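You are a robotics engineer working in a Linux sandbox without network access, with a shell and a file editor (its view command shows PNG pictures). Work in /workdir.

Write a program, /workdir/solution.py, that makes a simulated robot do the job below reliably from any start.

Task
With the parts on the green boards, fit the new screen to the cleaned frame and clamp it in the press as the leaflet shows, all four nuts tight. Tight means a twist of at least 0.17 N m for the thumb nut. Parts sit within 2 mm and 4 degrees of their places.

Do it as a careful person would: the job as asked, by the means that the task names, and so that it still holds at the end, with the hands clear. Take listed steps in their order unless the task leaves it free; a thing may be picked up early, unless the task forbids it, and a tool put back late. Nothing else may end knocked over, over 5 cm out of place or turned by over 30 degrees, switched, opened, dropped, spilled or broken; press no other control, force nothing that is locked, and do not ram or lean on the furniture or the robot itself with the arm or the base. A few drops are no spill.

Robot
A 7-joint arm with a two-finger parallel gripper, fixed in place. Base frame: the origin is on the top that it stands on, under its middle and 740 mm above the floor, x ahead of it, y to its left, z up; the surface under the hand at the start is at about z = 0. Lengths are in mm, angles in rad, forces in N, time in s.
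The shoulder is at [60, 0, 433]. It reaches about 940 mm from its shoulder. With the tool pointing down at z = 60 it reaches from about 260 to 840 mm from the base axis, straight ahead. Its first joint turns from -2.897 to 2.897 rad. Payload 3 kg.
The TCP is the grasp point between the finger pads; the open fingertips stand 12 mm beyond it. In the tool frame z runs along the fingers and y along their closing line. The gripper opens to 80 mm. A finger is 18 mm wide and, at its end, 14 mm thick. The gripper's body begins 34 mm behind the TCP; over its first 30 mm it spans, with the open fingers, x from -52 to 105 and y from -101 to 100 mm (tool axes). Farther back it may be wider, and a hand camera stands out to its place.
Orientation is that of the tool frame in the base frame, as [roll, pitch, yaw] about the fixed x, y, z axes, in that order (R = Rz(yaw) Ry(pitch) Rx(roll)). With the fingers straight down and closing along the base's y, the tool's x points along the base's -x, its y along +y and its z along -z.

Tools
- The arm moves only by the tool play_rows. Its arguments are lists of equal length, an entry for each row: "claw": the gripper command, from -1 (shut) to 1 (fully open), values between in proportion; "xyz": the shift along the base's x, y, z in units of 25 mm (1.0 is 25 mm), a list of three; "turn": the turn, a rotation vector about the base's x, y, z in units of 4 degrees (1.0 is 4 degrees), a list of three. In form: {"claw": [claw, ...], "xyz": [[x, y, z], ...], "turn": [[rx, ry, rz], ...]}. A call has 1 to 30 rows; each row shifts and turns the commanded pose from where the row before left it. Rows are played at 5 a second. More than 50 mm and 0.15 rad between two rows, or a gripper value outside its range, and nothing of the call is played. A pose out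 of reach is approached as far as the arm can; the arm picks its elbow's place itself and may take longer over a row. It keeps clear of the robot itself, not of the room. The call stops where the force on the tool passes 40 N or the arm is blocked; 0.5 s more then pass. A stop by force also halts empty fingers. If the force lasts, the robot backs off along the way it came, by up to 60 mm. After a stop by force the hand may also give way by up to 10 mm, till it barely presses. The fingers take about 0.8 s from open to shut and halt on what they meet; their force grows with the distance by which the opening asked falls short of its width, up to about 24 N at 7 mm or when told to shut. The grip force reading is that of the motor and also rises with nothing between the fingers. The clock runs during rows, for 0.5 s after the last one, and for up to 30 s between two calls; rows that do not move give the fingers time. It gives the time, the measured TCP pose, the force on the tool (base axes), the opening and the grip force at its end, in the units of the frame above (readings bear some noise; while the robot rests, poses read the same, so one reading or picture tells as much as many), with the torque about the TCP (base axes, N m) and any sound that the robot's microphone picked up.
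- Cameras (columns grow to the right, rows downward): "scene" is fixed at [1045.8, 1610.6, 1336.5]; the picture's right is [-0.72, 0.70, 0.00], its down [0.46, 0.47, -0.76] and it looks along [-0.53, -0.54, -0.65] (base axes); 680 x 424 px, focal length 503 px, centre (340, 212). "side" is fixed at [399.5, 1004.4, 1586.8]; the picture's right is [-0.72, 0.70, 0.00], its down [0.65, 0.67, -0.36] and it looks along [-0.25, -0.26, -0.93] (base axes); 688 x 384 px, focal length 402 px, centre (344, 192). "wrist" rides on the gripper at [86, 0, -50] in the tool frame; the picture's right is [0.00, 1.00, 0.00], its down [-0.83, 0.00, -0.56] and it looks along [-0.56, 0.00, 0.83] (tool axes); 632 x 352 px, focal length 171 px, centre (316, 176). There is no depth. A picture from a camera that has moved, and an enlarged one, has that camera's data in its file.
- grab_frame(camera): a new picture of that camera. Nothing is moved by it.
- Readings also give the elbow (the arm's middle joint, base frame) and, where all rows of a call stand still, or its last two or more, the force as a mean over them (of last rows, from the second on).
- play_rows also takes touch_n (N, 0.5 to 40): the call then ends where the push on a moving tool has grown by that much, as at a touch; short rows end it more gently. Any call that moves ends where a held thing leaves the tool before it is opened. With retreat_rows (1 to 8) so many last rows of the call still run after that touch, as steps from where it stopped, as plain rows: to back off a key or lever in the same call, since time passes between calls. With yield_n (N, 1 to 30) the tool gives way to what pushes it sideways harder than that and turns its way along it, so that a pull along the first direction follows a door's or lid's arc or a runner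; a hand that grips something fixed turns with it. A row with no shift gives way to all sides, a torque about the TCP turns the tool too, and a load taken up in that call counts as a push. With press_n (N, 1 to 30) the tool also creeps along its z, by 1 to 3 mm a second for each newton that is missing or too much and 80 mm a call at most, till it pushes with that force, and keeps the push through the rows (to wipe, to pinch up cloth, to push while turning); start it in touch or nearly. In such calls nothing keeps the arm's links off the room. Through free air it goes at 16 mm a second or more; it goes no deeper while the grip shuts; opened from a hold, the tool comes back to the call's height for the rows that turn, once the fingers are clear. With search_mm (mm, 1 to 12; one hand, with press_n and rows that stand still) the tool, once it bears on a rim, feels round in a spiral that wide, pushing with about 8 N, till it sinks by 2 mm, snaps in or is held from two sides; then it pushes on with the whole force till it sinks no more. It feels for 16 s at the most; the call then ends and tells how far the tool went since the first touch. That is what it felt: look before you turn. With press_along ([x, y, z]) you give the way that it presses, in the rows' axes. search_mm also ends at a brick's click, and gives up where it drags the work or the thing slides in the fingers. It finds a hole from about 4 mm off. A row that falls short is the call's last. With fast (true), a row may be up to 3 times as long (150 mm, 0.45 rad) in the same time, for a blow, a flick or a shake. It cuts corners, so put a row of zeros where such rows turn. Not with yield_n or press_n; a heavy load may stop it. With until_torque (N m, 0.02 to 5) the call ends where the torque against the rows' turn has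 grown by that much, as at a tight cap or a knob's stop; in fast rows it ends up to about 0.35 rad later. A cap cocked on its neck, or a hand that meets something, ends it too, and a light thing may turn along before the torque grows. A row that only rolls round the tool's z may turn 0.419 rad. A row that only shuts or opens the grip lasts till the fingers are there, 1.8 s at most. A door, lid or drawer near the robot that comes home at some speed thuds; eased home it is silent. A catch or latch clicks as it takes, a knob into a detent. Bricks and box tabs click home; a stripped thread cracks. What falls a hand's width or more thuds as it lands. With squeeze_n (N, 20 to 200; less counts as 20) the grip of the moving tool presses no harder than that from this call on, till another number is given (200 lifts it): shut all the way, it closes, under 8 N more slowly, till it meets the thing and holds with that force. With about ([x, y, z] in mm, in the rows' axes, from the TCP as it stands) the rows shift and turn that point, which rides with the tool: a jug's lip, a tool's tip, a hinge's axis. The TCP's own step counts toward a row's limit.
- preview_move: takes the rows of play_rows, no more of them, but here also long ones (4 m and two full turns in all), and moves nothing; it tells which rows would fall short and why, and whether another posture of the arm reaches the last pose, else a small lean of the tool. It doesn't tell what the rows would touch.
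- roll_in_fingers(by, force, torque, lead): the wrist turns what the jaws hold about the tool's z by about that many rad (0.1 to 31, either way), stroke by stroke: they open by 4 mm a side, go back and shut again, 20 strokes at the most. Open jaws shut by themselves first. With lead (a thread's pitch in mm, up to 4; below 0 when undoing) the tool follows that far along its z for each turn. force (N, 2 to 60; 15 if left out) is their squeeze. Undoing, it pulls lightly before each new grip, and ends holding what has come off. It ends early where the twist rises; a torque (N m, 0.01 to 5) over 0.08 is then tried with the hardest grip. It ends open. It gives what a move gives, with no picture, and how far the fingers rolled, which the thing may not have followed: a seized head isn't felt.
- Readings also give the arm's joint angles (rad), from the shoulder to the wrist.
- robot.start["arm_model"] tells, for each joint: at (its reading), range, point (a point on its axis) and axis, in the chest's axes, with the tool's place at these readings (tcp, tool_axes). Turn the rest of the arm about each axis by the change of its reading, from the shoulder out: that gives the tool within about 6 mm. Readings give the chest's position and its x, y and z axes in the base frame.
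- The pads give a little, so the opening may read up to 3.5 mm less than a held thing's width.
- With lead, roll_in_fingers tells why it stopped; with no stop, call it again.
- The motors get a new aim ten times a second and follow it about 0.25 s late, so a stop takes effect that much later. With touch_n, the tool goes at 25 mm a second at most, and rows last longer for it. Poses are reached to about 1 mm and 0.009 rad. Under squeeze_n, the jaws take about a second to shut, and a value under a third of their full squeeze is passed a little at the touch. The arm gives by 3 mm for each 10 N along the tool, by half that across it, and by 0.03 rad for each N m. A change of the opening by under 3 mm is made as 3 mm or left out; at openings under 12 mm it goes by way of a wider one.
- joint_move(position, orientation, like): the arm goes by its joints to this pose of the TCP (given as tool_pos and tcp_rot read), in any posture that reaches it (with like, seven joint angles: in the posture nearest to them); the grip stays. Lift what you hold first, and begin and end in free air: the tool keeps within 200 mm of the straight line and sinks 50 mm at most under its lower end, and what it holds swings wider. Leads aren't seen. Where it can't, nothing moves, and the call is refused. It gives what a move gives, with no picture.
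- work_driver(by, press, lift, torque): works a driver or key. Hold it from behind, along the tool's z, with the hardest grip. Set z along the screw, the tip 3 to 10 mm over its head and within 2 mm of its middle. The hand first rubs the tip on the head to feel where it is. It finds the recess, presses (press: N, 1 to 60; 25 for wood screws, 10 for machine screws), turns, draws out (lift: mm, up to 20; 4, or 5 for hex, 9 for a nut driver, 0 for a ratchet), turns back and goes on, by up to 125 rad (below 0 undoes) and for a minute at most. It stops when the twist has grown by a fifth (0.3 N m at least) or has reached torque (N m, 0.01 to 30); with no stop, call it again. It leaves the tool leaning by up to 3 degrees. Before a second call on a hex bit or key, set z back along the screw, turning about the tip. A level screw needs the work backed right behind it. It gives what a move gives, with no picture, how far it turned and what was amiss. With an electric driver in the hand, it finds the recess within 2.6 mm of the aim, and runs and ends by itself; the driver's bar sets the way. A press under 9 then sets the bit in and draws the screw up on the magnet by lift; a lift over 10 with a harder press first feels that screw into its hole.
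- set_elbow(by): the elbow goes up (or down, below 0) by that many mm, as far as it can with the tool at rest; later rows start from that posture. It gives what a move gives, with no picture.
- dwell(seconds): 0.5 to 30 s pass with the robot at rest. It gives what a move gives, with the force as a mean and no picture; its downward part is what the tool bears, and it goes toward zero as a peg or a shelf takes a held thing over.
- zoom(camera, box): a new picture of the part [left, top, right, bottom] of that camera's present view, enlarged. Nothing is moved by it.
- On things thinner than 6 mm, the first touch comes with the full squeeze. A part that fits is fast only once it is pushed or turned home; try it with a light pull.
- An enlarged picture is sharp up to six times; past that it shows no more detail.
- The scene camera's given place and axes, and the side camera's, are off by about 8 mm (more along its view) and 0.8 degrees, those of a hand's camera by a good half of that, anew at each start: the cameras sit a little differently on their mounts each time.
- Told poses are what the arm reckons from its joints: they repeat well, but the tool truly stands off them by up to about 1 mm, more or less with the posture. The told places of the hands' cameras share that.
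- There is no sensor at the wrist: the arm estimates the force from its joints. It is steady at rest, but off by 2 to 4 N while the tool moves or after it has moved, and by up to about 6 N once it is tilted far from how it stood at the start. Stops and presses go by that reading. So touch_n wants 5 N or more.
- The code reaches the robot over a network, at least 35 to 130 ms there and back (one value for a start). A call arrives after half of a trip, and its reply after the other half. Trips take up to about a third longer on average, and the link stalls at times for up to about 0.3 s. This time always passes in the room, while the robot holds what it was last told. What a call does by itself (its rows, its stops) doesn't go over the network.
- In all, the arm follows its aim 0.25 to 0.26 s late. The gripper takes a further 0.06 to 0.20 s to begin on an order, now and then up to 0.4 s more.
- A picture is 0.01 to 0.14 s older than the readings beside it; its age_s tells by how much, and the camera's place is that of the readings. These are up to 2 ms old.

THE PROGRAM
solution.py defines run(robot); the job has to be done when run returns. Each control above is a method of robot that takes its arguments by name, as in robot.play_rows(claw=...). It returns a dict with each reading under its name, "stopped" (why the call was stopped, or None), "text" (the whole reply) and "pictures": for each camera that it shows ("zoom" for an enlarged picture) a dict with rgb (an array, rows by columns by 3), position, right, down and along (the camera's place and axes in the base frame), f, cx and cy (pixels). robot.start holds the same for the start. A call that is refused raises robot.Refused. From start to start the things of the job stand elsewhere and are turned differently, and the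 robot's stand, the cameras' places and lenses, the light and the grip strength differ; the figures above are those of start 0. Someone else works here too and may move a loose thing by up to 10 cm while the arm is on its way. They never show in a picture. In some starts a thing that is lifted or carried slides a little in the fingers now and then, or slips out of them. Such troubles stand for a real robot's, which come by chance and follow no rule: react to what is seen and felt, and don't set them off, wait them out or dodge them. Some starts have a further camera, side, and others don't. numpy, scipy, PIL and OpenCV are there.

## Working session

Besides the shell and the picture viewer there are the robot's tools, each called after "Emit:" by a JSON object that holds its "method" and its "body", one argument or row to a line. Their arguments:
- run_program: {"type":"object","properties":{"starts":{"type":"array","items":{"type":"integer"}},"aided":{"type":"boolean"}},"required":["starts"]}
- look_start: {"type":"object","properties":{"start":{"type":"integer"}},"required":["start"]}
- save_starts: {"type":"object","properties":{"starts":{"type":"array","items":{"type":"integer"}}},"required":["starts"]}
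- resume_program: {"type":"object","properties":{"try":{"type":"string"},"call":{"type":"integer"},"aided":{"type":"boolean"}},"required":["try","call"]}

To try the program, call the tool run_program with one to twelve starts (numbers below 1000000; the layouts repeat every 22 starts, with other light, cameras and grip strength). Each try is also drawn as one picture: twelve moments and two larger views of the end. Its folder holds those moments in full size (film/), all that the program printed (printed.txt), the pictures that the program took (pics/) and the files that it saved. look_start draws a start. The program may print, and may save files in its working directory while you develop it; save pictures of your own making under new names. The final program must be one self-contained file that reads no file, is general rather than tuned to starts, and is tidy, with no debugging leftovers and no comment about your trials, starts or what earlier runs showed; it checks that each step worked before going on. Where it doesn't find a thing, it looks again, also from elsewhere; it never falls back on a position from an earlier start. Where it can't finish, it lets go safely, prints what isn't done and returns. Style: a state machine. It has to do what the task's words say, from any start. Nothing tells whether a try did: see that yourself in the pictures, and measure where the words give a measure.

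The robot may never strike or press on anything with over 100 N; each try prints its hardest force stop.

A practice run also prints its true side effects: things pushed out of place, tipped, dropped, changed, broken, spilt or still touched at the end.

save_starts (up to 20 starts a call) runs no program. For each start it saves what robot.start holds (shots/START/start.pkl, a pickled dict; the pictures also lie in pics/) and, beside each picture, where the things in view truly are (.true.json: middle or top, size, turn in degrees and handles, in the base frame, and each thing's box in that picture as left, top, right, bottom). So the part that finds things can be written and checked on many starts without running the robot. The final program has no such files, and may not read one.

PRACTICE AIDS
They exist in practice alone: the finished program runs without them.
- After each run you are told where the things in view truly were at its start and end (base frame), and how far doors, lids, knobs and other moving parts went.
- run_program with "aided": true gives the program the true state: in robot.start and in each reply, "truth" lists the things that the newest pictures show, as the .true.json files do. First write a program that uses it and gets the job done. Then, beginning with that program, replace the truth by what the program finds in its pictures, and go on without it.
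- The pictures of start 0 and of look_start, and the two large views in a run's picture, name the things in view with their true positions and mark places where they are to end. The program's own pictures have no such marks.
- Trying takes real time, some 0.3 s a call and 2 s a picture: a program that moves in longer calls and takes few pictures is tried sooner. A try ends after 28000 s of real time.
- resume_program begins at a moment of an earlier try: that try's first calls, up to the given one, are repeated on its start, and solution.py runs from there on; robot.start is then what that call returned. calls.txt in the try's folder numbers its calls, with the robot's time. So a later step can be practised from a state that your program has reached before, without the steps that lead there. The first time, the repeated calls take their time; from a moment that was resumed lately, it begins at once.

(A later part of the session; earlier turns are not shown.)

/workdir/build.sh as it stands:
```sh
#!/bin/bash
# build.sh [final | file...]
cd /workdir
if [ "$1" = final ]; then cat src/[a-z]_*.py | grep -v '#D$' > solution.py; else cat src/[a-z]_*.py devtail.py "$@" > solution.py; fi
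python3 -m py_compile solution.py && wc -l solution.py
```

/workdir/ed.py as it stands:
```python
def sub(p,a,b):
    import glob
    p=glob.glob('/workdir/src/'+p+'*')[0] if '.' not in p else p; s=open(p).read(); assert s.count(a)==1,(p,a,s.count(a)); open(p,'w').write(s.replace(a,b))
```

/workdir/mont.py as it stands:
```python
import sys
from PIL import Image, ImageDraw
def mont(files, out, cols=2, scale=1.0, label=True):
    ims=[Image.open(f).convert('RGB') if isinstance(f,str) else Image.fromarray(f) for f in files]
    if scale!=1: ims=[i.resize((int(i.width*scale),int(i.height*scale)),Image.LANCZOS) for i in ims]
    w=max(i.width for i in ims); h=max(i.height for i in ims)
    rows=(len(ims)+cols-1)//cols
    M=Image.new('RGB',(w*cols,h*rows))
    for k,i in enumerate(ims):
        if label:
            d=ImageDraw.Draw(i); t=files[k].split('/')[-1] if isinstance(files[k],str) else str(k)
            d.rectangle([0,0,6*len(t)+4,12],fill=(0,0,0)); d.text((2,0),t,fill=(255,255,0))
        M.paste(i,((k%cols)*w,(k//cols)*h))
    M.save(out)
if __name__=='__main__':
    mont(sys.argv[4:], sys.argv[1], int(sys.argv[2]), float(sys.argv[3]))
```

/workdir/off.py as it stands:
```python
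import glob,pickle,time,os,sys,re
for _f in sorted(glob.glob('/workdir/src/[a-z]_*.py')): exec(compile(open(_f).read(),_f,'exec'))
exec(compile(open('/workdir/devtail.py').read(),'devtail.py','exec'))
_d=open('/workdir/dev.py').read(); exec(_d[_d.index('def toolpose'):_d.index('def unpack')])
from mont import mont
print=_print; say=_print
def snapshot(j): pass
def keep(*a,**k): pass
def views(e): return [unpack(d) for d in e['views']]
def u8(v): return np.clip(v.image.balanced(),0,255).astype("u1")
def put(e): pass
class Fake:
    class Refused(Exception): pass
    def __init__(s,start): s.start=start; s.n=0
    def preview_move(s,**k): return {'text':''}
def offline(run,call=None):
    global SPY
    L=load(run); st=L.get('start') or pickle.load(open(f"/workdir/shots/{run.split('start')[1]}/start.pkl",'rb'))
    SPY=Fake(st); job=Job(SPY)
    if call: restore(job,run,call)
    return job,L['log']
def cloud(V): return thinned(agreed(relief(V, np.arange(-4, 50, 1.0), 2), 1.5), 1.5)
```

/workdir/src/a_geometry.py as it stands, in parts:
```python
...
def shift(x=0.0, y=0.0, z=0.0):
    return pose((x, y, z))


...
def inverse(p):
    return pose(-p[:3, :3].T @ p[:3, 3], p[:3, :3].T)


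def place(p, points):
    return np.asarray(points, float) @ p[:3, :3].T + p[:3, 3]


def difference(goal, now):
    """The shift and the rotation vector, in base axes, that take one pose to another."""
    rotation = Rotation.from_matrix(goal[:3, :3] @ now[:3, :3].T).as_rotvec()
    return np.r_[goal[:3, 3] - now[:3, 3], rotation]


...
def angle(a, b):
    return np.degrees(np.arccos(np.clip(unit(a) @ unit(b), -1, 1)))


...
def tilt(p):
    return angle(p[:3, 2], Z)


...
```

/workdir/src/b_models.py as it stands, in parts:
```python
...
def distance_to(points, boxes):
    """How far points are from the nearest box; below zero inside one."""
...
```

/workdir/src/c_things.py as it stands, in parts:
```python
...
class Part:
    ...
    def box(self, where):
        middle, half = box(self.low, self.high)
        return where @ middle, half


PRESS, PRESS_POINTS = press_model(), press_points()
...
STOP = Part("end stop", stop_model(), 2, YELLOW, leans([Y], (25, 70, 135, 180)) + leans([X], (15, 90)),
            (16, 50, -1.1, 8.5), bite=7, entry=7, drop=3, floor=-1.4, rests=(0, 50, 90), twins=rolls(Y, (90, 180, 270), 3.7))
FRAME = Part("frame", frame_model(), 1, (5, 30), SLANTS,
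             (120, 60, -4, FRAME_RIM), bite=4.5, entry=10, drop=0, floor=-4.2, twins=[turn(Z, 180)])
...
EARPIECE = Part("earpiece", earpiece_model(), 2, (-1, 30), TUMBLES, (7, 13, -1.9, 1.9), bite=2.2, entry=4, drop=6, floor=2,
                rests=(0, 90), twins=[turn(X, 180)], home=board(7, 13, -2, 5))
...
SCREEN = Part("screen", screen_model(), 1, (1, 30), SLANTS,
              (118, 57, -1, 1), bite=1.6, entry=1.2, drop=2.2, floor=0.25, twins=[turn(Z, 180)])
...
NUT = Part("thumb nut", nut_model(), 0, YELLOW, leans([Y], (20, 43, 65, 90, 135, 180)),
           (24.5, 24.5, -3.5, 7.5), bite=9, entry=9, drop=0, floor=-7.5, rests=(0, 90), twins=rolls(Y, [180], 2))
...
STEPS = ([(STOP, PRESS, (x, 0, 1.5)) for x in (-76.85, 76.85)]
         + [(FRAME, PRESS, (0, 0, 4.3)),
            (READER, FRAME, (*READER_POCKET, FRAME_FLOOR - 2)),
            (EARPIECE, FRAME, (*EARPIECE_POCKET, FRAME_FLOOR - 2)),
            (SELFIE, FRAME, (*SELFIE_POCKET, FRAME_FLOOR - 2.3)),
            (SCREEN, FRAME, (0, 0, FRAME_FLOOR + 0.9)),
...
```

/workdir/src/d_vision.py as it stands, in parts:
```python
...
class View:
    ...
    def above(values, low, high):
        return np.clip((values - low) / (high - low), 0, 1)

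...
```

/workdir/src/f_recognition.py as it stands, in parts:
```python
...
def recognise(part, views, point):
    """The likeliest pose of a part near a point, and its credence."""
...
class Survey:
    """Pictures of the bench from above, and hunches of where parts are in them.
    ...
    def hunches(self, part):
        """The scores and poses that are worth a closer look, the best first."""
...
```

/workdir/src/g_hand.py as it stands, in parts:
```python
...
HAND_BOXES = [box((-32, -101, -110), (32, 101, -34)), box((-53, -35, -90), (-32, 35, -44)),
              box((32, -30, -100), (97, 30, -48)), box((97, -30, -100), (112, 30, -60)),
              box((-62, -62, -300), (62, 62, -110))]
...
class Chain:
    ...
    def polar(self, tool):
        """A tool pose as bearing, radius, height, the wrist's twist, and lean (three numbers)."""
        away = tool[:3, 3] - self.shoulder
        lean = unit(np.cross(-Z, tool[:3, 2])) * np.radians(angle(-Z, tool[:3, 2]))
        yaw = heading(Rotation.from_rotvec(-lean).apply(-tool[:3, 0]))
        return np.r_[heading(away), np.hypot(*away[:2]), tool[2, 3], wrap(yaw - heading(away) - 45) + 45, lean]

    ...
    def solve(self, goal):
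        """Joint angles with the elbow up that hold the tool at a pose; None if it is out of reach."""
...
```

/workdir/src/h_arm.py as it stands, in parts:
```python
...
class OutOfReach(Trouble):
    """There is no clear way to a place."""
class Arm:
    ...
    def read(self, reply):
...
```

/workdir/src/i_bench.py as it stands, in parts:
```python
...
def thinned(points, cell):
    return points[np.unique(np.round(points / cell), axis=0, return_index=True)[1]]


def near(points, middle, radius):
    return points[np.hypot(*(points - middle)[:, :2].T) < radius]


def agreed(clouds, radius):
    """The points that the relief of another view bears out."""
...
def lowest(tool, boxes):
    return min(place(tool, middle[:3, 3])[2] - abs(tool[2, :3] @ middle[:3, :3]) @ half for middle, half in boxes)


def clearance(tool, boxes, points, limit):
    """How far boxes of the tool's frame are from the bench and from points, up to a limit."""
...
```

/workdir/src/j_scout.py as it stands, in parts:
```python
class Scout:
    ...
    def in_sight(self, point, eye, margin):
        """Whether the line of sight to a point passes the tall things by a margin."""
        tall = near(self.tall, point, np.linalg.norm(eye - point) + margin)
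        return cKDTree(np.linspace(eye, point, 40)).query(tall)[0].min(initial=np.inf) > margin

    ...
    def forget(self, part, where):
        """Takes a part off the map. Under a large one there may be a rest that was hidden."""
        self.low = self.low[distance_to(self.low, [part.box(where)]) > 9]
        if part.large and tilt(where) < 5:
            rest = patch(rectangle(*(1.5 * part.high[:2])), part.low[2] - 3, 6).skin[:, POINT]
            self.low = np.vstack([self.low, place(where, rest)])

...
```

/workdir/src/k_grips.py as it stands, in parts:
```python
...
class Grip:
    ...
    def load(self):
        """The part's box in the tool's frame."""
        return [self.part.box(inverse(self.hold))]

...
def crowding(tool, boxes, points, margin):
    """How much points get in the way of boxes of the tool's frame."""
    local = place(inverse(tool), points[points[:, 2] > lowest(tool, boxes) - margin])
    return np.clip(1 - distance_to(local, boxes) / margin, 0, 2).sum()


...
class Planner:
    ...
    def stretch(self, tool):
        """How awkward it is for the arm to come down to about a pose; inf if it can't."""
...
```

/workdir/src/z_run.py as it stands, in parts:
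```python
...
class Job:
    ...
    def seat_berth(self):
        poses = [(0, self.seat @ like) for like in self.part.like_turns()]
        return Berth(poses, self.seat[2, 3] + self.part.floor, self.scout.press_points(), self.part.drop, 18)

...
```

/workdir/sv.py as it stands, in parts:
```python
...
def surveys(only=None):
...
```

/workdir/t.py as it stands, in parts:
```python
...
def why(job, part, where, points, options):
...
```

```bash
cd /workdir; cat > e_.py <<'E'
from ed import sub
sub('k_', '''self.gap, self.cost = part, hold, width, gap, cost
''', '''self.gap, self.cost = part, hold, width, gap, cost
        self.effort = None
''')
sub('k_', '''    """A way to hold a part: hold is the tool's pose in the part's frame, and gap is how far from
    the part the open fingers are."""''', '''    """A way to hold a part: hold is the tool's pose in the part's frame, and gap is how far from
    the part the open fingers are. effort is how awkward it is to take the part up so, once that is known."""''')
sub('k_', '''def grips(part, where):
    """All ways to hold a part from above."""''', '''def grips(part, where, step):
    """All ways to hold a part from above; for a round one, step degrees apart."""''')
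sub('k_', '''np.arange(0, 360, 15)
    places = {}''', '''np.arange(0, 360, step)
    places = {}''')
sub('k_', '''    """Chooses grips."""

    def __init__(self, scout):
        self.scout, self.chain = scout, scout.arm.chain
        self.stretches = {}
''', '''    """Chooses grips. Where it is cramped, it tries more of them and makes do with narrow margins."""

    def __init__(self, scout):
        self.scout, self.chain = scout, scout.arm.chain
        self.stretches, self.cramped = {}, False

    def grips(self, part, where):
        return grips(part, where, 5 if self.cramped else 15)
''')
sub('k_', '''        room = clearance(shift(z=30) @ tool, HAND_BOXES, tall, 16)
        if room < 8 or clearance(tool, HAND_BOXES, tall, 6) < 6:
            return np.inf
        crowded = crowding(tool, HAND_BOXES, points, 6)
        return np.inf if crowded > 12 else crowded / 4 + (16 - room) / 6 + self.stretch(tool)
''', '''        least = 2 if self.cramped else 6
        room = clearance(shift(z=30) @ tool, HAND_BOXES, tall, 16)
        narrowest = min(room - 2, clearance(tool, HAND_BOXES, tall, 6)) if room > least else 0
        crowded = crowding(tool, HAND_BOXES, points, 6) if narrowest >= least else np.inf
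        if crowded > (150 if self.cramped else 12):
            return np.inf
        return crowded / 4 + (16 - room) / 6 + 3 * (6 - narrowest) + self.stretch(tool)
''')
sub('k_', '''        best, choice, known = np.inf, None, {}
        for grip in sorted(options, key=lambda grip: grip.cost):
            if grip.cost >= best:
                break
            tool, fingers = where @ grip.hold, grip.fingers()
            if lowest(tool, fingers) < floor or clearance(tool, fingers, solid_close, 0.3) < 0.3:
                continue
            cost = grip.cost + min(crowding(tool, fingers, close, 1.5) / 4, 8)
            cost += 3 * sum(abs(tool[:3, 1] @ other[:3, 1]) > 0.9 for other in barred)
            cost += 3 * sum(abs(difference(tool, other)[3:]).max() < 0.1 for other in barred)
            cost += self.strain(tool, np.vstack([points, solid_points])) if cost < best else 0
            eye = place(tool @ shift(z=-25), self.scout.camera.mount[:3, 3])
            berth = berths(grip) if cost < best and self.scout.in_sight(where[:3, 3], eye, 5) else None
''', '''
        def effort(tool, fingers):
            if lowest(tool, fingers) < floor or clearance(tool, fingers, solid_close, 0.3) < 0.3:
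                return np.inf
            strain = self.strain(tool, np.vstack([points, solid_points]))
            eye = place(tool @ shift(z=-25), self.scout.camera.mount[:3, 3])
            if strain == np.inf or not self.scout.in_sight(where[:3, 3], eye, 5):
                return np.inf
            return strain + min(crowding(tool, fingers, close, 1.5) / 4, 8)

        best, choice, known = np.inf, None, {}
        for grip in sorted(options, key=lambda grip: grip.cost):
            if grip.cost >= best:
                break
            tool = where @ grip.hold
            if grip.effort is None:
                grip.effort = effort(tool, grip.fingers())
            cost = grip.cost + grip.effort
            for other in barred if cost < best else ():
                cost += 3 * (abs(tool[:3, 1] @ other[:3, 1]) > 0.9) + 3 * (abs(difference(tool, other)[3:]).max() < 0.1)
            berth = berths(grip) if cost < best else None
''')
sub('z_', '''self.seat_berth(), grips(self.part, self.where)''', '''self.seat_berth(), self.planner.grips(self.part, self.where)''')
sub('z_', '''for kind in (grips, rough_grips, side_grips)), [])''', '''for kind in (self.planner.grips, rough_grips, side_grips)), [])''')
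sub('z_', '''        raise OutOfReach(f"there is no way to take hold of the {self.part.name}")''', '''        if self.planner.cramped:
            raise OutOfReach(f"there is no way to take hold of the {self.part.name}")
        self.planner.cramped = True
        return self.plan''')
sub('z_', '''            return self.tighten
        leaning = tilt(self.where) > (60 if self.part is STOP else 20)
        return self.plan_aside if self.seat is None or leaning else self.plan_direct
''', '''            return self.tighten
        self.planner.cramped = False
        return self.plan

    def plan(self):
        """A part goes straight to its seat if it can, else first to a place on the bench."""
        leaning = tilt(self.where) > (60 if self.part is STOP else 20)
        return self.plan_aside if self.seat is None or leaning else self.plan_direct
''')
sub('j_', '''        room = min(clearance(p, boxes, self.tall, margin) for p in (start, goal)) - 3
''', '''        room = min(clearance(p, boxes, self.tall, margin) for p in (start, goal))
        room = max(room - 3, room / 4)
''')
sub('j_', '''thinned(agreed(self.surveys[-1].clouds, 3), 2)''', '''self.surveys[-1].things(3)''')
sub('j_', '''thinned(agreed(self.surveys[-1].clouds, 2.5), 2)''', '''self.surveys[-1].things(2.5)''')
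sub('f_', '''    def colour_map(self, colour):''', '''    def things(self, tolerance):
        """Points of what lies on the bench. Edges of uncertain height gather at the top of the sweep, and are left out."""
        points = thinned(agreed(self.clouds, tolerance), 2)
        return points[points[:, 2] < 55]

    def colour_map(self, colour):''')
E
python3 e_.py; cat > q6.py <<'E'
exec(open('off.py').read())
L=load('054_start120',('around',))['log']
e=L[27]; t=time.time(); S=Survey(views(e),*e['args'])
print([(round(float(s),2),w[:3,3]) for s,w in S.hunches(EARPIECE)[:8]],time.time()-t)
E
cat > q3.py <<'E'
exec(open('off.py').read())
def attempt(run,call,part,li,where=None):
    job,L=offline(run,call); e=L[li]; V=views(e); job.part=part; job.where=where=e['where'] if where is None else where(e); job.scout.forget(part,where)
    job.points=np.vstack([cloud(V),job.scout.low]); job.finder.left.append((part,where))
    st=[s for s in STEPS if s[0] is part][-1]; job.seat=(job.scout.press if st[1] is PRESS else job.scout.frame)@shift(*st[2])
    t=time.time(); s=job.plan
    try:
        while s!=job.pick: s=s(); print(s.__name__,'%.0f'%(time.time()-t))
        T=where@job.grip.hold; print(run,'cramped',job.planner.cramped,'direct',job.direct,'polar',job.arm.chain.polar(T)[:4],'z',T[:3,2]*100,'clear',[clearance(shift(z=r)@T,HAND_BOXES,job.scout.tall,30) for r in (0,30)], 'low', lowest(job.grip.hold,job.grip.fingers()))
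    except Trouble as x: print(run,x)
    return job
if sys.argv[1]=='a':
    attempt('054_start123',1120,NUT,92)
else:
    attempt('054_start129',519,SCREEN,40)
    attempt('054_start126',235,FRAME,17,lambda e:recognise(FRAME,views(e),e['point'])[0])
E
(python3 q3.py b; python3 q6.py) > o1.txt 2>&1 & python3 q3.py a; wait; cat o1.txt
```

```text
plan_direct 0
plan_aside 1
plan 36
plan_direct 36
plan_aside 39
plan thumb nut cost 20.1 w 24.5 gap 4 [ 0.7 -9.0 10.0] lean 16 16
  spot [-195.9    6.0  -12.1] tilt 0
pick 162
054_start123 cramped True direct False polar [ 35.2 608.7  18.8  56.1] z [ -0.6  27.5 -96.1] clear [np.float64(3.6741352023007736), np.float64(4.014681157164233)] low -3.9788511454309106
plan_direct 0
plan_aside 1
plan 4
plan_direct 4
plan screen cost 25.3 w 57 gap 4 [-34.1   0.0  12.5] lean 8 8
pick 5
054_start129 cramped True direct True polar [-64.3 793.6  27.5  17.5] z [  9.5 -10.3 -99.0] clear [np.float64(30.0), np.float64(30.0)] low -0.6179838037590031
plan_aside 0
plan frame cost 2.8 w 60 gap 4 [10.0  0.0 11.4] lean 21 0
  spot [129.4 174.9 -12.5] tilt 0
pick 4
054_start126 cramped False direct False polar [ 72.8 655.1  37.0   6.0] z [ -3.5 -35.8 -93.3] clear [np.float64(30.0), np.float64(30.0)] low -0.6000000000000014
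[(0.57, array([288.4, 347.8,  13.4])), (0.39, array([161.7, 488.3,   8.4])), (0.34, array([ 87.6, 446.6,  17.1])), (0.32, array([275.6, 349.5,  12.1])), (0.32, array([288.2, 202.3,   2.2])), (0.3, array([140.2, 318.8,  16.5])), (0.29, array([291.3, 262.4,  10.9])), (0.29, array([271.7, 392.6,   3.5]))] 49.49144005775452
```

```bash
cd /workdir; ./build.sh; cp -r src old/src_055; python3 -m pyflakes solution.py 2>/dev/null | head; awk 'length>130 && !/#D$/' src/*.py | head -3
```

```text
2650 solution.py
```

Emit:
{"method": "run_program", "body": {
  "starts": [112,113,115,118,122,124]
}}

```text
start 112: the program ran to its end; ended at 2720 s after 1305 calls; force stops 0; side effects: none; picture: runs/055_start112/film.png
truly, at the start (base frame, mm): cleaned phone frame middle [215.0, 680.0, 17.0], turned -93.0 degrees; selfie camera middle [190.0, 216.0, 15.0], turned -90.0 degrees; earpiece middle [190.0, 166.0, 15.0], turned -90.0 degrees; fingerprint reader middle [331.0, 22.0, 7.0], turned 2.0 degrees; replacement screen middle [293.0, 676.0, 15.0], turned -93.0 degrees; pressure pad middle [380.0, 220.0, 17.0], turned 0.0 degrees; press plate middle [347.0, 728.0, 30.0], turned -53.0 degrees; end stop middle [374.0, 429.0, 9.0], turned 52.0 degrees; end stop middle [312.0, 127.0, 14.0], turned 79.0 degrees; stop sleeve middle [199.0, 310.0, 8.0], turned 19.0 degrees; stop sleeve middle [207.0, 79.0, 13.0], turned 64.0 degrees; stop sleeve middle [403.0, 362.0, 8.0], turned -135.0 degrees; stop sleeve middle [418.0, 316.0, 8.0], turned -116.0 degrees; thumb nut middle [405.0, 541.0, 8.0], turned -21.0 degrees; thumb nut middle [521.0, 126.0, 8.0], turned -90.0 degrees; thumb nut middle [182.0, 366.0, 8.0], turned 55.0 degrees
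truly, at the end (base frame, mm): cleaned phone frame middle [295.0, 405.0, 16.0], turned -90.0 degrees; replacement screen middle [295.0, 406.0, 20.0], turned -90.0 degrees; pressure pad middle [295.0, 406.0, 24.0], turned 90.0 degrees; press plate middle [295.0, 405.0, 43.0], turned -90.0 degrees; end stop middle [295.0, 328.0, 14.0], turned 90.0 degrees; end stop middle [295.0, 482.0, 14.0], turned -90.0 degrees; stop sleeve middle [335.0, 457.0, 20.0], turned 110.0 degrees; stop sleeve middle [254.0, 458.0, 20.0], turned -92.0 degrees; stop sleeve middle [254.0, 352.0, 20.0], turned 51.0 degrees; thumb nut middle [336.0, 353.0, 43.0], turned 39.0 degrees; thumb nut middle [336.0, 457.0, 43.0], turned -164.0 degrees; thumb nut middle [254.0, 457.0, 43.0], turned 105.0 degrees; thumb nut middle [254.0, 353.0, 43.0], turned 5.0 degrees; leaflet middle [579.0, 425.0, 133.0], turned -90.0 degrees; narrow green parts board middle [315.0, 675.0, 7.0], turned -93.0 degrees; wide green parts board middle [308.0, 167.0, 7.0], turned -90.0 degrees
163 Trouble: the end stop isn't where it was
401 Trouble: the earpiece isn't where it was
534 Trouble: the selfie camera isn't where it was
1304 The screen is fitted and clamped.
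peak 252 calls 1305 cpu 845 t 2720.2

start 113: the program ran to its end; ended at 2333 s after 1140 calls; force stops 0; side effects: none; picture: runs/055_start113/film.png
truly, at the start (base frame, mm): cleaned phone frame middle [111.0, 723.0, 17.0], turned -76.0 degrees; replacement screen middle [187.0, 742.0, 14.0], turned -76.0 degrees; pressure pad middle [382.0, 325.0, 17.0], turned 0.0 degrees; press plate middle [261.0, 795.0, 29.0], turned -126.0 degrees; end stop middle [402.0, 208.0, 14.0], turned 35.0 degrees; end stop middle [315.0, 202.0, 14.0], turned 25.0 degrees; stop sleeve middle [197.0, 528.0, 8.0], turned 45.0 degrees; stop sleeve middle [447.0, 617.0, 8.0], turned 159.0 degrees; stop sleeve middle [398.0, 542.0, 8.0], turned -91.0 degrees; stop sleeve middle [205.0, 460.0, 8.0], turned -59.0 degrees; thumb nut middle [411.0, 463.0, 8.0], turned 109.0 degrees; thumb nut middle [140.0, 533.0, 8.0], turned -88.0 degrees; thumb nut middle [555.0, 264.0, 8.0], turned -153.0 degrees; thumb nut middle [379.0, 406.0, 8.0], turned -129.0 degrees; wide green parts board middle [310.0, 273.0, 7.0], turned -90.0 degrees; narrow green parts board middle [208.0, 747.0, 7.0], turned -76.0 degrees
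truly, at the end (base frame, mm): cleaned phone frame middle [295.0, 504.0, 16.0], turned -90.0 degrees; replacement screen middle [295.0, 504.0, 20.0], turned -90.0 degrees; pressure pad middle [295.0, 504.0, 24.0], turned 90.0 degrees; press plate middle [295.0, 505.0, 43.0], turned -90.0 degrees; end stop middle [295.0, 581.0, 14.0], turned 90.0 degrees; stop sleeve middle [336.0, 557.0, 20.0], turned -41.0 degrees; stop sleeve middle [254.0, 557.0, 20.0], turned 71.0 degrees; stop sleeve middle [254.0, 453.0, 20.0], turned 76.0 degrees; thumb nut middle [254.0, 557.0, 43.0], turned 158.0 degrees; thumb nut middle [254.0, 453.0, 43.0], turned -52.0 degrees; thumb nut middle [336.0, 557.0, 43.0], turned -148.0 degrees; thumb nut middle [336.0, 453.0, 43.0], turned 38.0 degrees; leaflet middle [579.0, 525.0, 133.0], turned -90.0 degrees; narrow green parts board middle [208.0, 747.0, 7.0], turned -76.0 degrees; wide green parts board middle [310.0, 273.0, 7.0], turned -90.0 degrees
334 Trouble: the part has left the fingers
1139 The screen is fitted and clamped.
peak 252 calls 1140 cpu 641 t 2332.8

start 115: the program ran to its end; ended at 2876 s after 1433 calls; force stops 0; side effects: none; picture: runs/055_start115/film.png
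truly, at the start (base frame, mm): cleaned phone frame middle [628.0, 414.0, 17.0], turned -147.0 degrees; earpiece middle [258.0, 57.0, 15.0], turned -135.0 degrees; replacement screen middle [670.0, 348.0, 14.0], turned -147.0 degrees; pressure pad middle [429.0, -40.0, 17.0], turned -45.0 degrees; press plate middle [707.0, 312.0, 30.0], turned -172.0 degrees; end stop middle [364.0, 153.0, 9.0], turned 46.0 degrees; end stop middle [400.0, -107.0, 14.0], turned 50.0 degrees; stop sleeve middle [592.0, 59.0, 8.0], turned 108.0 degrees; stop sleeve middle [303.0, -36.0, 13.0], turned -152.0 degrees; stop sleeve middle [361.0, -54.0, 13.0], turned 92.0 degrees; stop sleeve middle [504.0, 40.0, 8.0], turned 105.0 degrees; thumb nut middle [214.0, 284.0, 8.0], turned 83.0 degrees; thumb nut middle [201.0, -17.0, 13.0], turned 42.0 degrees; thumb nut middle [348.0, 255.0, 8.0], turned 90.0 degrees; thumb nut middle [281.0, 199.0, 8.0], turned -43.0 degrees; wide green parts board middle [342.0, -26.0, 7.0], turned -135.0 degrees
truly, at the end (base frame, mm): cleaned phone frame middle [496.0, 149.0, 16.0], turned -135.0 degrees; replacement screen middle [496.0, 149.0, 20.0], turned -135.0 degrees; pressure pad middle [496.0, 149.0, 24.0], turned -136.0 degrees; press plate middle [495.0, 149.0, 43.0], turned 44.0 degrees; end stop middle [550.0, 203.0, 14.0], turned 45.0 degrees; end stop middle [441.0, 94.0, 14.0], turned 45.0 degrees; stop sleeve middle [560.0, 156.0, 20.0], turned -88.0 degrees; stop sleeve middle [429.0, 141.0, 20.0], turned 39.0 degrees; stop sleeve middle [503.0, 215.0, 20.0], turned 153.0 degrees; thumb nut middle [487.0, 83.0, 43.0], turned 91.0 degrees; thumb nut middle [561.0, 156.0, 43.0], turned -130.0 degrees; thumb nut middle [429.0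, 141.0, 43.0], turned 110.0 degrees; thumb nut middle [503.0, 214.0, 43.0], turned -16.0 degrees; leaflet middle [710.0, -38.0, 133.0], turned -135.0 degrees; narrow green parts board middle [682.0, 330.0, 7.0], turned -147.0 degrees; wide green parts board middle [342.0, -26.0, 7.0], turned -135.0 degrees
604 Trouble: the part has left the fingers
684 Trouble: the fingers didn't get down beside the sleeve
703 Trouble: the fingers didn't get down beside the sleeve
722 Trouble: the fingers didn't get down beside the sleeve
739 Trouble: the fingers didn't get down beside the sleeve
757 Trouble: the fingers didn't get down beside the sleeve
776 Trouble: the fingers didn't get down beside the sleeve
793 Trouble: the fingers didn't get down beside the sleeve
812 Trouble: the fingers didn't get down beside the sleeve
834 Trouble: the fingers didn't get down beside the sleeve
1432 The screen is fitted and clamped.
peak 259 calls 1433 cpu 922 t 2875.8

start 118: the program ran to its end; ended at 2342 s after 1144 calls; force stops 0; side effects: none; picture: runs/055_start118/film.png
truly, at the start (base frame, mm): cleaned phone frame middle [223.0, 739.0, 17.0], turned -92.0 degrees; replacement screen middle [300.0, 737.0, 14.0], turned -92.0 degrees; pressure pad middle [382.0, 325.0, 17.0], turned 0.0 degrees; press plate middle [381.0, 780.0, 29.0], turned -148.0 degrees; end stop middle [212.0, 420.0, 9.0], turned -50.0 degrees; end stop middle [317.0, 248.0, 14.0], turned -77.0 degrees; stop sleeve middle [269.0, 610.0, 7.0], turned 74.0 degrees; stop sleeve middle [134.0, 344.0, 8.0], turned 44.0 degrees; stop sleeve middle [125.0, 519.0, 8.0], turned 59.0 degrees; stop sleeve middle [144.0, 430.0, 8.0], turned -161.0 degrees; thumb nut middle [216.0, 534.0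, 8.0], turned 146.0 degrees; thumb nut middle [394.0, 527.0, 8.0], turned -141.0 degrees; thumb nut middle [402.0, 450.0, 8.0], turned 110.0 degrees; thumb nut middle [-19.0, 298.0, 8.0], turned -141.0 degrees; wide green parts board middle [310.0, 273.0, 7.0], turned -90.0 degrees
truly, at the end (base frame, mm): cleaned phone frame middle [295.0, 506.0, 16.0], turned -90.0 degrees; replacement screen middle [296.0, 506.0, 20.0], turned -90.0 degrees; pressure pad middle [296.0, 506.0, 24.0], turned 90.0 degrees; press plate middle [295.0, 505.0, 43.0], turned 90.0 degrees; end stop middle [295.0, 428.0, 14.0], turned 90.0 degrees; end stop middle [295.0, 582.0, 14.0], turned -90.0 degrees; stop sleeve middle [336.0, 557.0, 20.0], turned -83.0 degrees; stop sleeve middle [254.0, 558.0, 20.0], turned 14.0 degrees; stop sleeve middle [254.0, 453.0, 20.0], turned 133.0 degrees; thumb nut middle [254.0, 453.0, 43.0], turned -75.0 degrees; thumb nut middle [254.0, 557.0, 43.0], turned -93.0 degrees; thumb nut middle [336.0, 453.0, 43.0], turned 155.0 degrees; thumb nut middle [336.0, 557.0, 43.0], turned -40.0 degrees; narrow green parts board middle [322.0, 736.0, 7.0], turned -92.0 degrees; leaflet middle [579.0, 525.0, 133.0], turned -90.0 degrees; wide green parts board middle [310.0, 273.0, 7.0], turned -90.0 degrees
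1143 The screen is fitted and clamped.
peak 242 calls 1144 cpu 604 t 2341.8

start 122: the program ran to its end; ended at 940 s after 482 calls; force stops 1, the hardest at 40 N; side effects: none; picture: runs/055_start122/film.png
truly, at the start (base frame, mm): cleaned phone frame middle [684.0, 544.0, 17.0], turned -144.0 degrees; replacement screen middle [730.0, 481.0, 14.0], turned -144.0 degrees; pressure pad middle [500.0, 101.0, 17.0], turned -45.0 degrees; press plate middle [782.0, 454.0, 30.0], turned -29.0 degrees; end stop middle [438.0, 196.0, 14.0], turned 47.0 degrees; end stop middle [568.0, -23.0, 9.0], turned 166.0 degrees; stop sleeve middle [208.0, 300.0, 8.0], turned 87.0 degrees; thumb nut middle [390.0, 418.0, 8.0], turned -73.0 degrees; thumb nut middle [532.0, 401.0, 8.0], turned -97.0 degrees; thumb nut middle [621.0, 176.0, 8.0], turned -59.0 degrees; thumb nut middle [343.0, 87.0, 13.0], turned 91.0 degrees
truly, at the end (base frame, mm): cleaned phone frame middle [566.0, 291.0, 16.0], turned -135.0 degrees; selfie camera middle [608.0, 332.0, 16.0], turned -136.0 degrees; earpiece middle [619.0, 321.0, 17.0], turned -135.0 degrees; fingerprint reader middle [536.0, 260.0, 17.0], turned -135.0 degrees; replacement screen middle [730.0, 481.0, 14.0], turned -144.0 degrees; pressure pad middle [500.0, 101.0, 17.0], turned -45.0 degrees; press plate middle [449.0, 507.0, 16.0], turned -45.0 degrees; end stop middle [511.0, 235.0, 14.0], turned 45.0 degrees; end stop middle [620.0, 344.0, 14.0], turned 45.0 degrees; stop sleeve middle [474.0, 369.0, 8.0], turned -140.0 degrees; stop sleeve middle [208.0, 300.0, 8.0], turned 87.0 degrees; stop sleeve middle [410.0, 301.0, 8.0], turned -55.0 degrees; thumb nut middle [390.0, 418.0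, 8.0], turned -73.0 degrees; thumb nut middle [532.0, 401.0, 8.0], turned -97.0 degrees; thumb nut middle [621.0, 176.0, 8.0], turned -59.0 degrees; narrow green parts board middle [742.0, 463.0, 7.0], turned -144.0 degrees
446 Trouble: there is no way to take hold of the screen
453 Trouble: there is no way to take hold of the screen
460 Trouble: there is no way to take hold of the screen
467 Trouble: there is no way to take hold of the screen
474 Trouble: there is no way to take hold of the screen
481 Trouble: there is no way to take hold of the screen
481 Not done: the screen, the pad, the sleeve, the sleeve, the sleeve, the sleeve, the plate, the thumb nut, the thumb nut, the thumb nut, the thumb nut, the last tightening of the nuts
peak 250 calls 482 cpu 542 t 940.1

start 124: the program ran to its end; ended at 2447 s after 1186 calls; force stops 0; side effects: none; picture: runs/055_start124/film.png
truly, at the start (base frame, mm): cleaned phone frame middle [588.0, 602.0, 17.0], turned -128.0 degrees; selfie camera middle [358.0, 247.0, 15.0], turned -137.0 degrees; earpiece middle [321.0, 213.0, 15.0], turned -137.0 degrees; replacement screen middle [650.0, 555.0, 14.0], turned -128.0 degrees; pressure pad middle [488.0, 109.0, 17.0], turned -47.0 degrees; press plate middle [726.0, 538.0, 30.0], turned -54.0 degrees; end stop middle [470.0, 307.0, 9.0], turned -10.0 degrees; end stop middle [362.0, 54.0, 14.0], turned -66.0 degrees; stop sleeve middle [675.0, 306.0, 8.0], turned -44.0 degrees; stop sleeve middle [369.0, 212.0, 13.0], turned 124.0 degrees; thumb nut middle [408.0, 104.0, 13.0], turned 112.0 degrees; thumb nut middle [440.0, 7.0, 13.0], turned -57.0 degrees; thumb nut middle [375.0, 355.0, 8.0], turned 49.0 degrees; thumb nut middle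 [704.0, 261.0, 8.0], turned 33.0 degrees; wide green parts board middle [401.0, 126.0, 7.0], turned -137.0 degrees; leaflet middle [746.0, 71.0, 133.0], turned -134.0 degrees
truly, at the end (base frame, mm): cleaned phone frame middle [566.0, 290.0, 16.0], turned -135.0 degrees; replacement screen middle [567.0, 291.0, 20.0], turned -135.0 degrees; pressure pad middle [567.0, 291.0, 24.0], turned -136.0 degrees; press plate middle [565.0, 290.0, 43.0], turned 45.0 degrees; end stop middle [511.0, 236.0, 14.0], turned 45.0 degrees; end stop middle [620.0, 344.0, 14.0], turned -135.0 degrees; stop sleeve middle [500.0, 282.0, 20.0], turned -68.0 degrees; stop sleeve middle [573.0, 355.0, 20.0], turned -121.0 degrees; stop sleeve middle [632.0, 298.0, 20.0], turned 46.0 degrees; thumb nut middle [500.0, 282.0, 43.0], turned 93.0 degrees; thumb nut middle [631.0, 298.0, 43.0], turned -50.0 degrees; thumb nut middle [558.0, 224.0, 43.0], turned 66.0 degrees; thumb nut middle [573.0, 356.0, 43.0], turned 43.0 degrees; leaflet middle [746.0, 71.0, 133.0], turned -134.0 degrees; narrow green parts board middle [667.0, 541.0, 7.0], turned -128.0 degrees; wide green parts board middle [401.0, 126.0, 7.0], turned -137.0 degrees
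129 Trouble: the end stop isn't where it was
1185 The screen is fitted and clamped.
peak 247 calls 1186 cpu 688 t 2447.3
```

```bash
cd /workdir; ./S 055_start122 425 455; ./S 055_start115 660 860 | cut -c1-130; cat > q3.py <<'E'
exec(open('t.py').read().split("if __name__")[0])
run='055_start122'
L=load(run,('look screen',))['log']; li=[i for i,e in enumerate(L) if e['tag']=='look screen'][0]
job,L=offline(run,445); e=L[li]; where=e['where']; part=SCREEN; job.scout.forget(part,where); pts=np.vstack([cloud(views(e)),job.scout.low])
job.planner.cramped=True
print(where[:3,3],tilt(where))
ok=why(job,part,where,pts,grips(part,where,5))
points = near(pts, where[:3, 3], 160); points = points[(distance_to(points, [part.box(where)]) > 2.5) & (points[:, 2] > 7)]
seen=set()
for g in grips(part,where,5):
    T=where@g.hold; k=tuple(np.round(job.arm.chain.polar(T)[[1,3,4,5]]*(.1,.1,20,20)))
    if k in seen: continue
    seen.add(k); lo=job.arm.chain.solve(T); hi=job.arm.chain.solve(shift(z=50)@T)
    if lo is not None:
        loc=place(inverse(T),points); dd=distance_to(loc,HAND_BOXES)
        print(job.arm.chain.polar(T)[:4],'lean %.0f'%angle(T[:3,2],-Z),lo,hi is not None,'crowd %.0f'%crowding(T,HAND_BOXES,points,6), 'low %.0f'%lowest(T,HAND_BOXES), job.planner.strain(T,points))
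E
python3 q3.py
```

```text
 430 L32    thumb [57.9  0.0] -0.25
 439 L32  check selfie camera [ 1.2 -0.5 -0.3  0.0  0.0 -0.8] belief 0.57 
 439 L33  STEP 6 screen 
 439 L33  leads screen [0.69, 0.4, 0.36, 0.34, 0.33, 0.32, 0.31]
 446 L33  examine screen [729.2 471.9  22.0] -> [729.1 481.4  15.1] tilt 0 belief 0.62 
 446 L34  >> Trouble: there is no way to take hold of the screen
 446 L34    in state plan_aside
 453 L34  examine screen [729.1 481.4  15.1] -> [728.9 481.2  14.7] tilt 0 belief 0.81 
 453 L35  >> Trouble: there is no way to take hold of the screen
 453 L35    in state plan_aside
 665 L50  check sleeve [ 0.3 -0.5  0.1 -0.0  0.9 -0.3] belief 0.39 
 665 L51  STEP 9 sleeve 
 665 L51  leads sleeve [1.48, 1.44, 0.9, 0.74, 0.69, 0.64, 0.62]
 672 L51  examine sleeve [360.4 -54.3  13.5] -> [372.6 -58.6  11.6] tilt 90 belief 0.54 
 672 L52  plan sleeve cost 19.9 w 14 gap 4 [-8.4 -0.0  7.8] lean 22 49
 674 L52    unwound [-0.3 -0.1 -0.1  2.7 -0.0  0.5 -0.2]
 675 L52    spot [ 39.3  98.5 -11.6] tilt 18
 680 L52    pre [0.8 0.5 0.2] belief 0.42 
 684 L53    at [-0.5 -0.1 -8.9] [ 0.8 -1.0  0.7]
 684 L53  >> Trouble: the fingers didn't get down beside the sleeve
 684 L53    in state pick
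 691 L53    unwound [-0.3 -0.1 -0.1  2.7 -0.0  0.5 -0.0]
 695 L53  examine sleeve [372.6 -58.6  11.6] -> [372.6 -58.3  11.5] tilt 90 belief 0.60 
 695 L54  plan sleeve cost 25.9 w 14 gap 4 [-8.4 -0.0  7.8] lean 22 49
 696 L54    spot [ 39.3  98.5 -11.6] tilt 18
 700 L54    pre [0.6 0.4 0.1] belief 0.44 
 703 L55    at [-0.0  0.0 -9.0] [-1.2 -0.7  0.8]
 703 L55  >> Trouble: the fingers didn't get down beside the sleeve
 703 L55    in state pick
 710 L55    unwound [-0.3 -0.1 -0.1  2.7 -0.0  0.5 -0.0]
 714 L55  examine sleeve [372.6 -58.3  11.5] -> [372.8 -58.4  11.3] tilt 90 belief 0.62 
 714 L56  plan sleeve cost 31.9 w 14 gap 4 [-8.4 -0.0  7.8] lean 22 49
 715 L56    spot [ 39.3  98.5 -11.6] tilt 18
 719 L56    pre [-0.0  0.6 -0.0] belief 0.38 
 722 L57    at [ 0.1  0.2 -9.2] [ 0.0 -1.3  0.9]
 722 L57  >> Trouble: the fingers didn't get down beside the sleeve
 722 L57    in state pick
 731 L57  examine sleeve [372.8 -58.4  11.3] -> [372.2 -58.4  12.4] tilt 90 belief 0.52 
 731 L58  plan sleeve cost 34.4 w 16.0 gap 4 [-10.6   0.0   0.0] lean 0 0
 732 L58    spot [ 39.3  98.5 -11.6] tilt 90
 736 L58    pre [ 0.4 -0.6 -0.4] belief 0.49 
 739 L59    at [ 0.1 -0.5 -6.8] [1.6 0.4 2.1]
 739 L59  >> Trouble: the fingers didn't get down beside the sleeve
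 739 L59    in state pick
 748 L59  examine sleeve [372.2 -58.4  12.4] -> [372.6 -58.5  11.6] tilt 90 belief 0.63 
 748 L60  plan sleeve cost 38.9 w 16.0 gap 4 [-10.1   3.3   0.0] lean 16 16
 749 L60    spot [ 39.3  98.5 -11.6] tilt 90
 753 L60    pre [ 0.2 -0.1  0.1] belief 0.42 
 757 L61    at [ -0.2  -0.5 -10.4] [-0.7 -2.0  1.9]
 757 L61  >> Trouble: the fingers didn't get down beside the sleeve
 757 L61    in state pick
 766 L61  examine sleeve [372.6 -58.5  11.6] -> [372.7 -58.4  11.7] tilt 90 belief 0.65 
 766 L62  plan sleeve cost 37.9 w 14 gap 4 [-8.4 -0.0  7.8] lean 22 49
 767 L62    spot [ 39.3  98.5 -11.6] tilt 18
 772 L62    pre [1.0 0.3 0.0] belief 0.42 
 776 L63    at [ 0.2 -0.4 -8.9] [-0.5 -1.5  0.8]
 776 L63  >> Trouble: the fingers didn't get down beside the sleeve
 776 L63    in state pick
 785 L63  examine sleeve [372.7 -58.4  11.7] -> [372.7 -58.5  11.9] tilt 90 belief 0.59 
 785 L64  plan sleeve cost 42.2 w 16.0 gap 4 [-10.6  -0.0   0.0] lean 0 0
 786 L64    spot [ 39.3  98.5 -11.6] tilt 90
 790 L64    pre [-0.1  0.8 -0.0] belief 0.53 
 793 L65    at [-0.4 -0.2 -7.4] [1.6 1.2 2.7]
 793 L65  >> Trouble: the fingers didn't get down beside the sleeve
 793 L65    in state pick
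 796 L65    unwound [-0.0 -0.1 -0.2  2.7 -0.0  0.5  0.8]
 803 L65  examine sleeve [372.7 -58.5  11.9] -> [372.5 -58.1  11.5] tilt 90 belief 0.57 
 803 L66  plan sleeve cost 43.9 w 14 gap 4 [-8.4 -0.0  7.8] lean 22 49
 804 L66    spot [ 39.3  98.5 -11.6] tilt 18
 809 L66    pre [ 1.0 -0.0  0.1] belief 0.42 
 812 L67    at [-0.6  0.1 -8.8] [1.7 0.4 0.2]
 812 L67  >> Trouble: the fingers didn't get down beside the sleeve
 812 L67    in state pick
 819 L67    unwound [-0.3 -0.1 -0.1  2.7 -0.0  0.5 -0.0]
 823 L67  examine sleeve [372.5 -58.1  11.5] -> [372.7 -58.2  11.4] tilt 90 belief 0.62 
 823 L68  plan sleeve cost 46.4 w 16.0 gap 4 [-10.6  -0.0   0.0] lean 0 0
 824 L68    spot [ 39.3  98.5 -11.6] tilt 90
 829 L68    pre [ 0.1  0.1 -0.0] belief 0.48 
 834 L69    at [ 0.3  0.4 -7.9] [1.8 0.1 3.3]
 834 L69  >> Trouble: the fingers didn't get down beside the sleeve
 834 L69    in state pick
 843 L69  examine sleeve [372.7 -58.2  11.4] -> [372.5 -58.4  12.2] tilt 90 belief 0.60 
 843 L70  plan sleeve cost 49.7 w 14 gap 4 [-7.0  0.0 -5.6] lean 7 8
 844 L70    spot [ 39.3  98.5 -11.6] tilt 90
 848 L70    pre [-0.3  0.5 -0.5] belief 0.43 
 850 L71    at [0.2 0.0 0.0] [ 1.3  0.9 -1.1]
 851 L71    shut 12.4 [0.2 0.0 0.1] [ 0.6  0.0 -1.4]
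 857 L71    down [-0.4 -0.3 -0.4] [2.0 0.1 1.7]
[729.1 481.4  15.1] 0.05538659766922744
Counter({'reach': 476, 'floor': 40, 'ok': 40})
[ 35.7 790.2  28.0   0.1] lean 8 [ 0.6  1.4 -0.0  0.8  0.0  0.7 -0.0] True crowd 0 low 57 inf
[ 35.7 810.3  27.6   0.1] lean 16 [ 0.6  1.4 -0.0  0.8  0.0  0.6 -0.0] True crowd 0 low 47 inf
[ 35.7 799.8  28.0   0.1] lean 16 [ 0.6  1.4  0.0  1.0  0.0  0.5 -0.0] True crowd 0 low 47 0.0
[ 35.7 787.4  27.8   0.1] lean 16 [ 0.6  1.3  0.0  1.1  0.0  0.5 -0.0] True crowd 0 low 47 0.0
[ 35.7 817.8  28.4   0.1] lean 26 [ 0.6  1.4  0.0  1.0  0.0  0.3 -0.0] True crowd 0 low 29 0.0
[ 35.7 806.5  28.7   0.1] lean 26 [ 0.6  1.4  0.0  1.1  0.0  0.2 -0.0] True crowd 0 low 29 0.0
[ 35.7 829.1  28.2   0.1] lean 26 [ 0.6  1.5  0.0  0.8  0.0  0.4 -0.0] True crowd 0 low 29 0.0
[ 35.7 782.2  28.4   0.1] lean 26 [ 0.6  1.3  0.0  1.3  0.0  0.2 -0.0] True crowd 0 low 29 0.0
[ 35.7 790.2  28.0 180.1] lean 8 [ 0.6  1.4 -0.0  0.8  0.0  0.7 -3.1] True crowd 0 low 57 inf
[ 35.7 810.3  27.6 180.1] lean 16 [ 0.6  1.4 -0.0  0.8  0.0  0.6 -3.1] True crowd 0 low 51 inf
[ 35.7 799.8  28.0 180.1] lean 16 [ 0.6  1.4 -0.0  1.0  0.0  0.5 -3.1] True crowd 0 low 52 1.46132792810378
[ 35.7 787.4  27.8 180.1] lean 16 [ 0.6  1.3  0.0  1.1  0.0  0.5 -3.1] True crowd 0 low 52 1.46132792810378
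[ 35.7 817.8  28.4 180.1] lean 26 [ 0.6  1.4  0.0  1.0  0.0  0.3 -3.1] True crowd 0 low 45 1.46146733160478
[ 35.7 829.1  28.2 180.1] lean 26 [ 0.6  1.5 -0.0  0.8  0.0  0.4 -3.1] True crowd 0 low 44 1.4614324255978346
[ 35.7 806.5  28.7 180.1] lean 26 [ 0.6  1.4  0.0  1.1  0.0  0.2 -3.1] True crowd 0 low 45 1.4615032118482105
[ 35.7 782.2  28.4 180.1] lean 26 [ 0.6  1.3  0.0  1.3  0.0  0.2 -3.1] True crowd 0 low 45 1.4615868245371455
```

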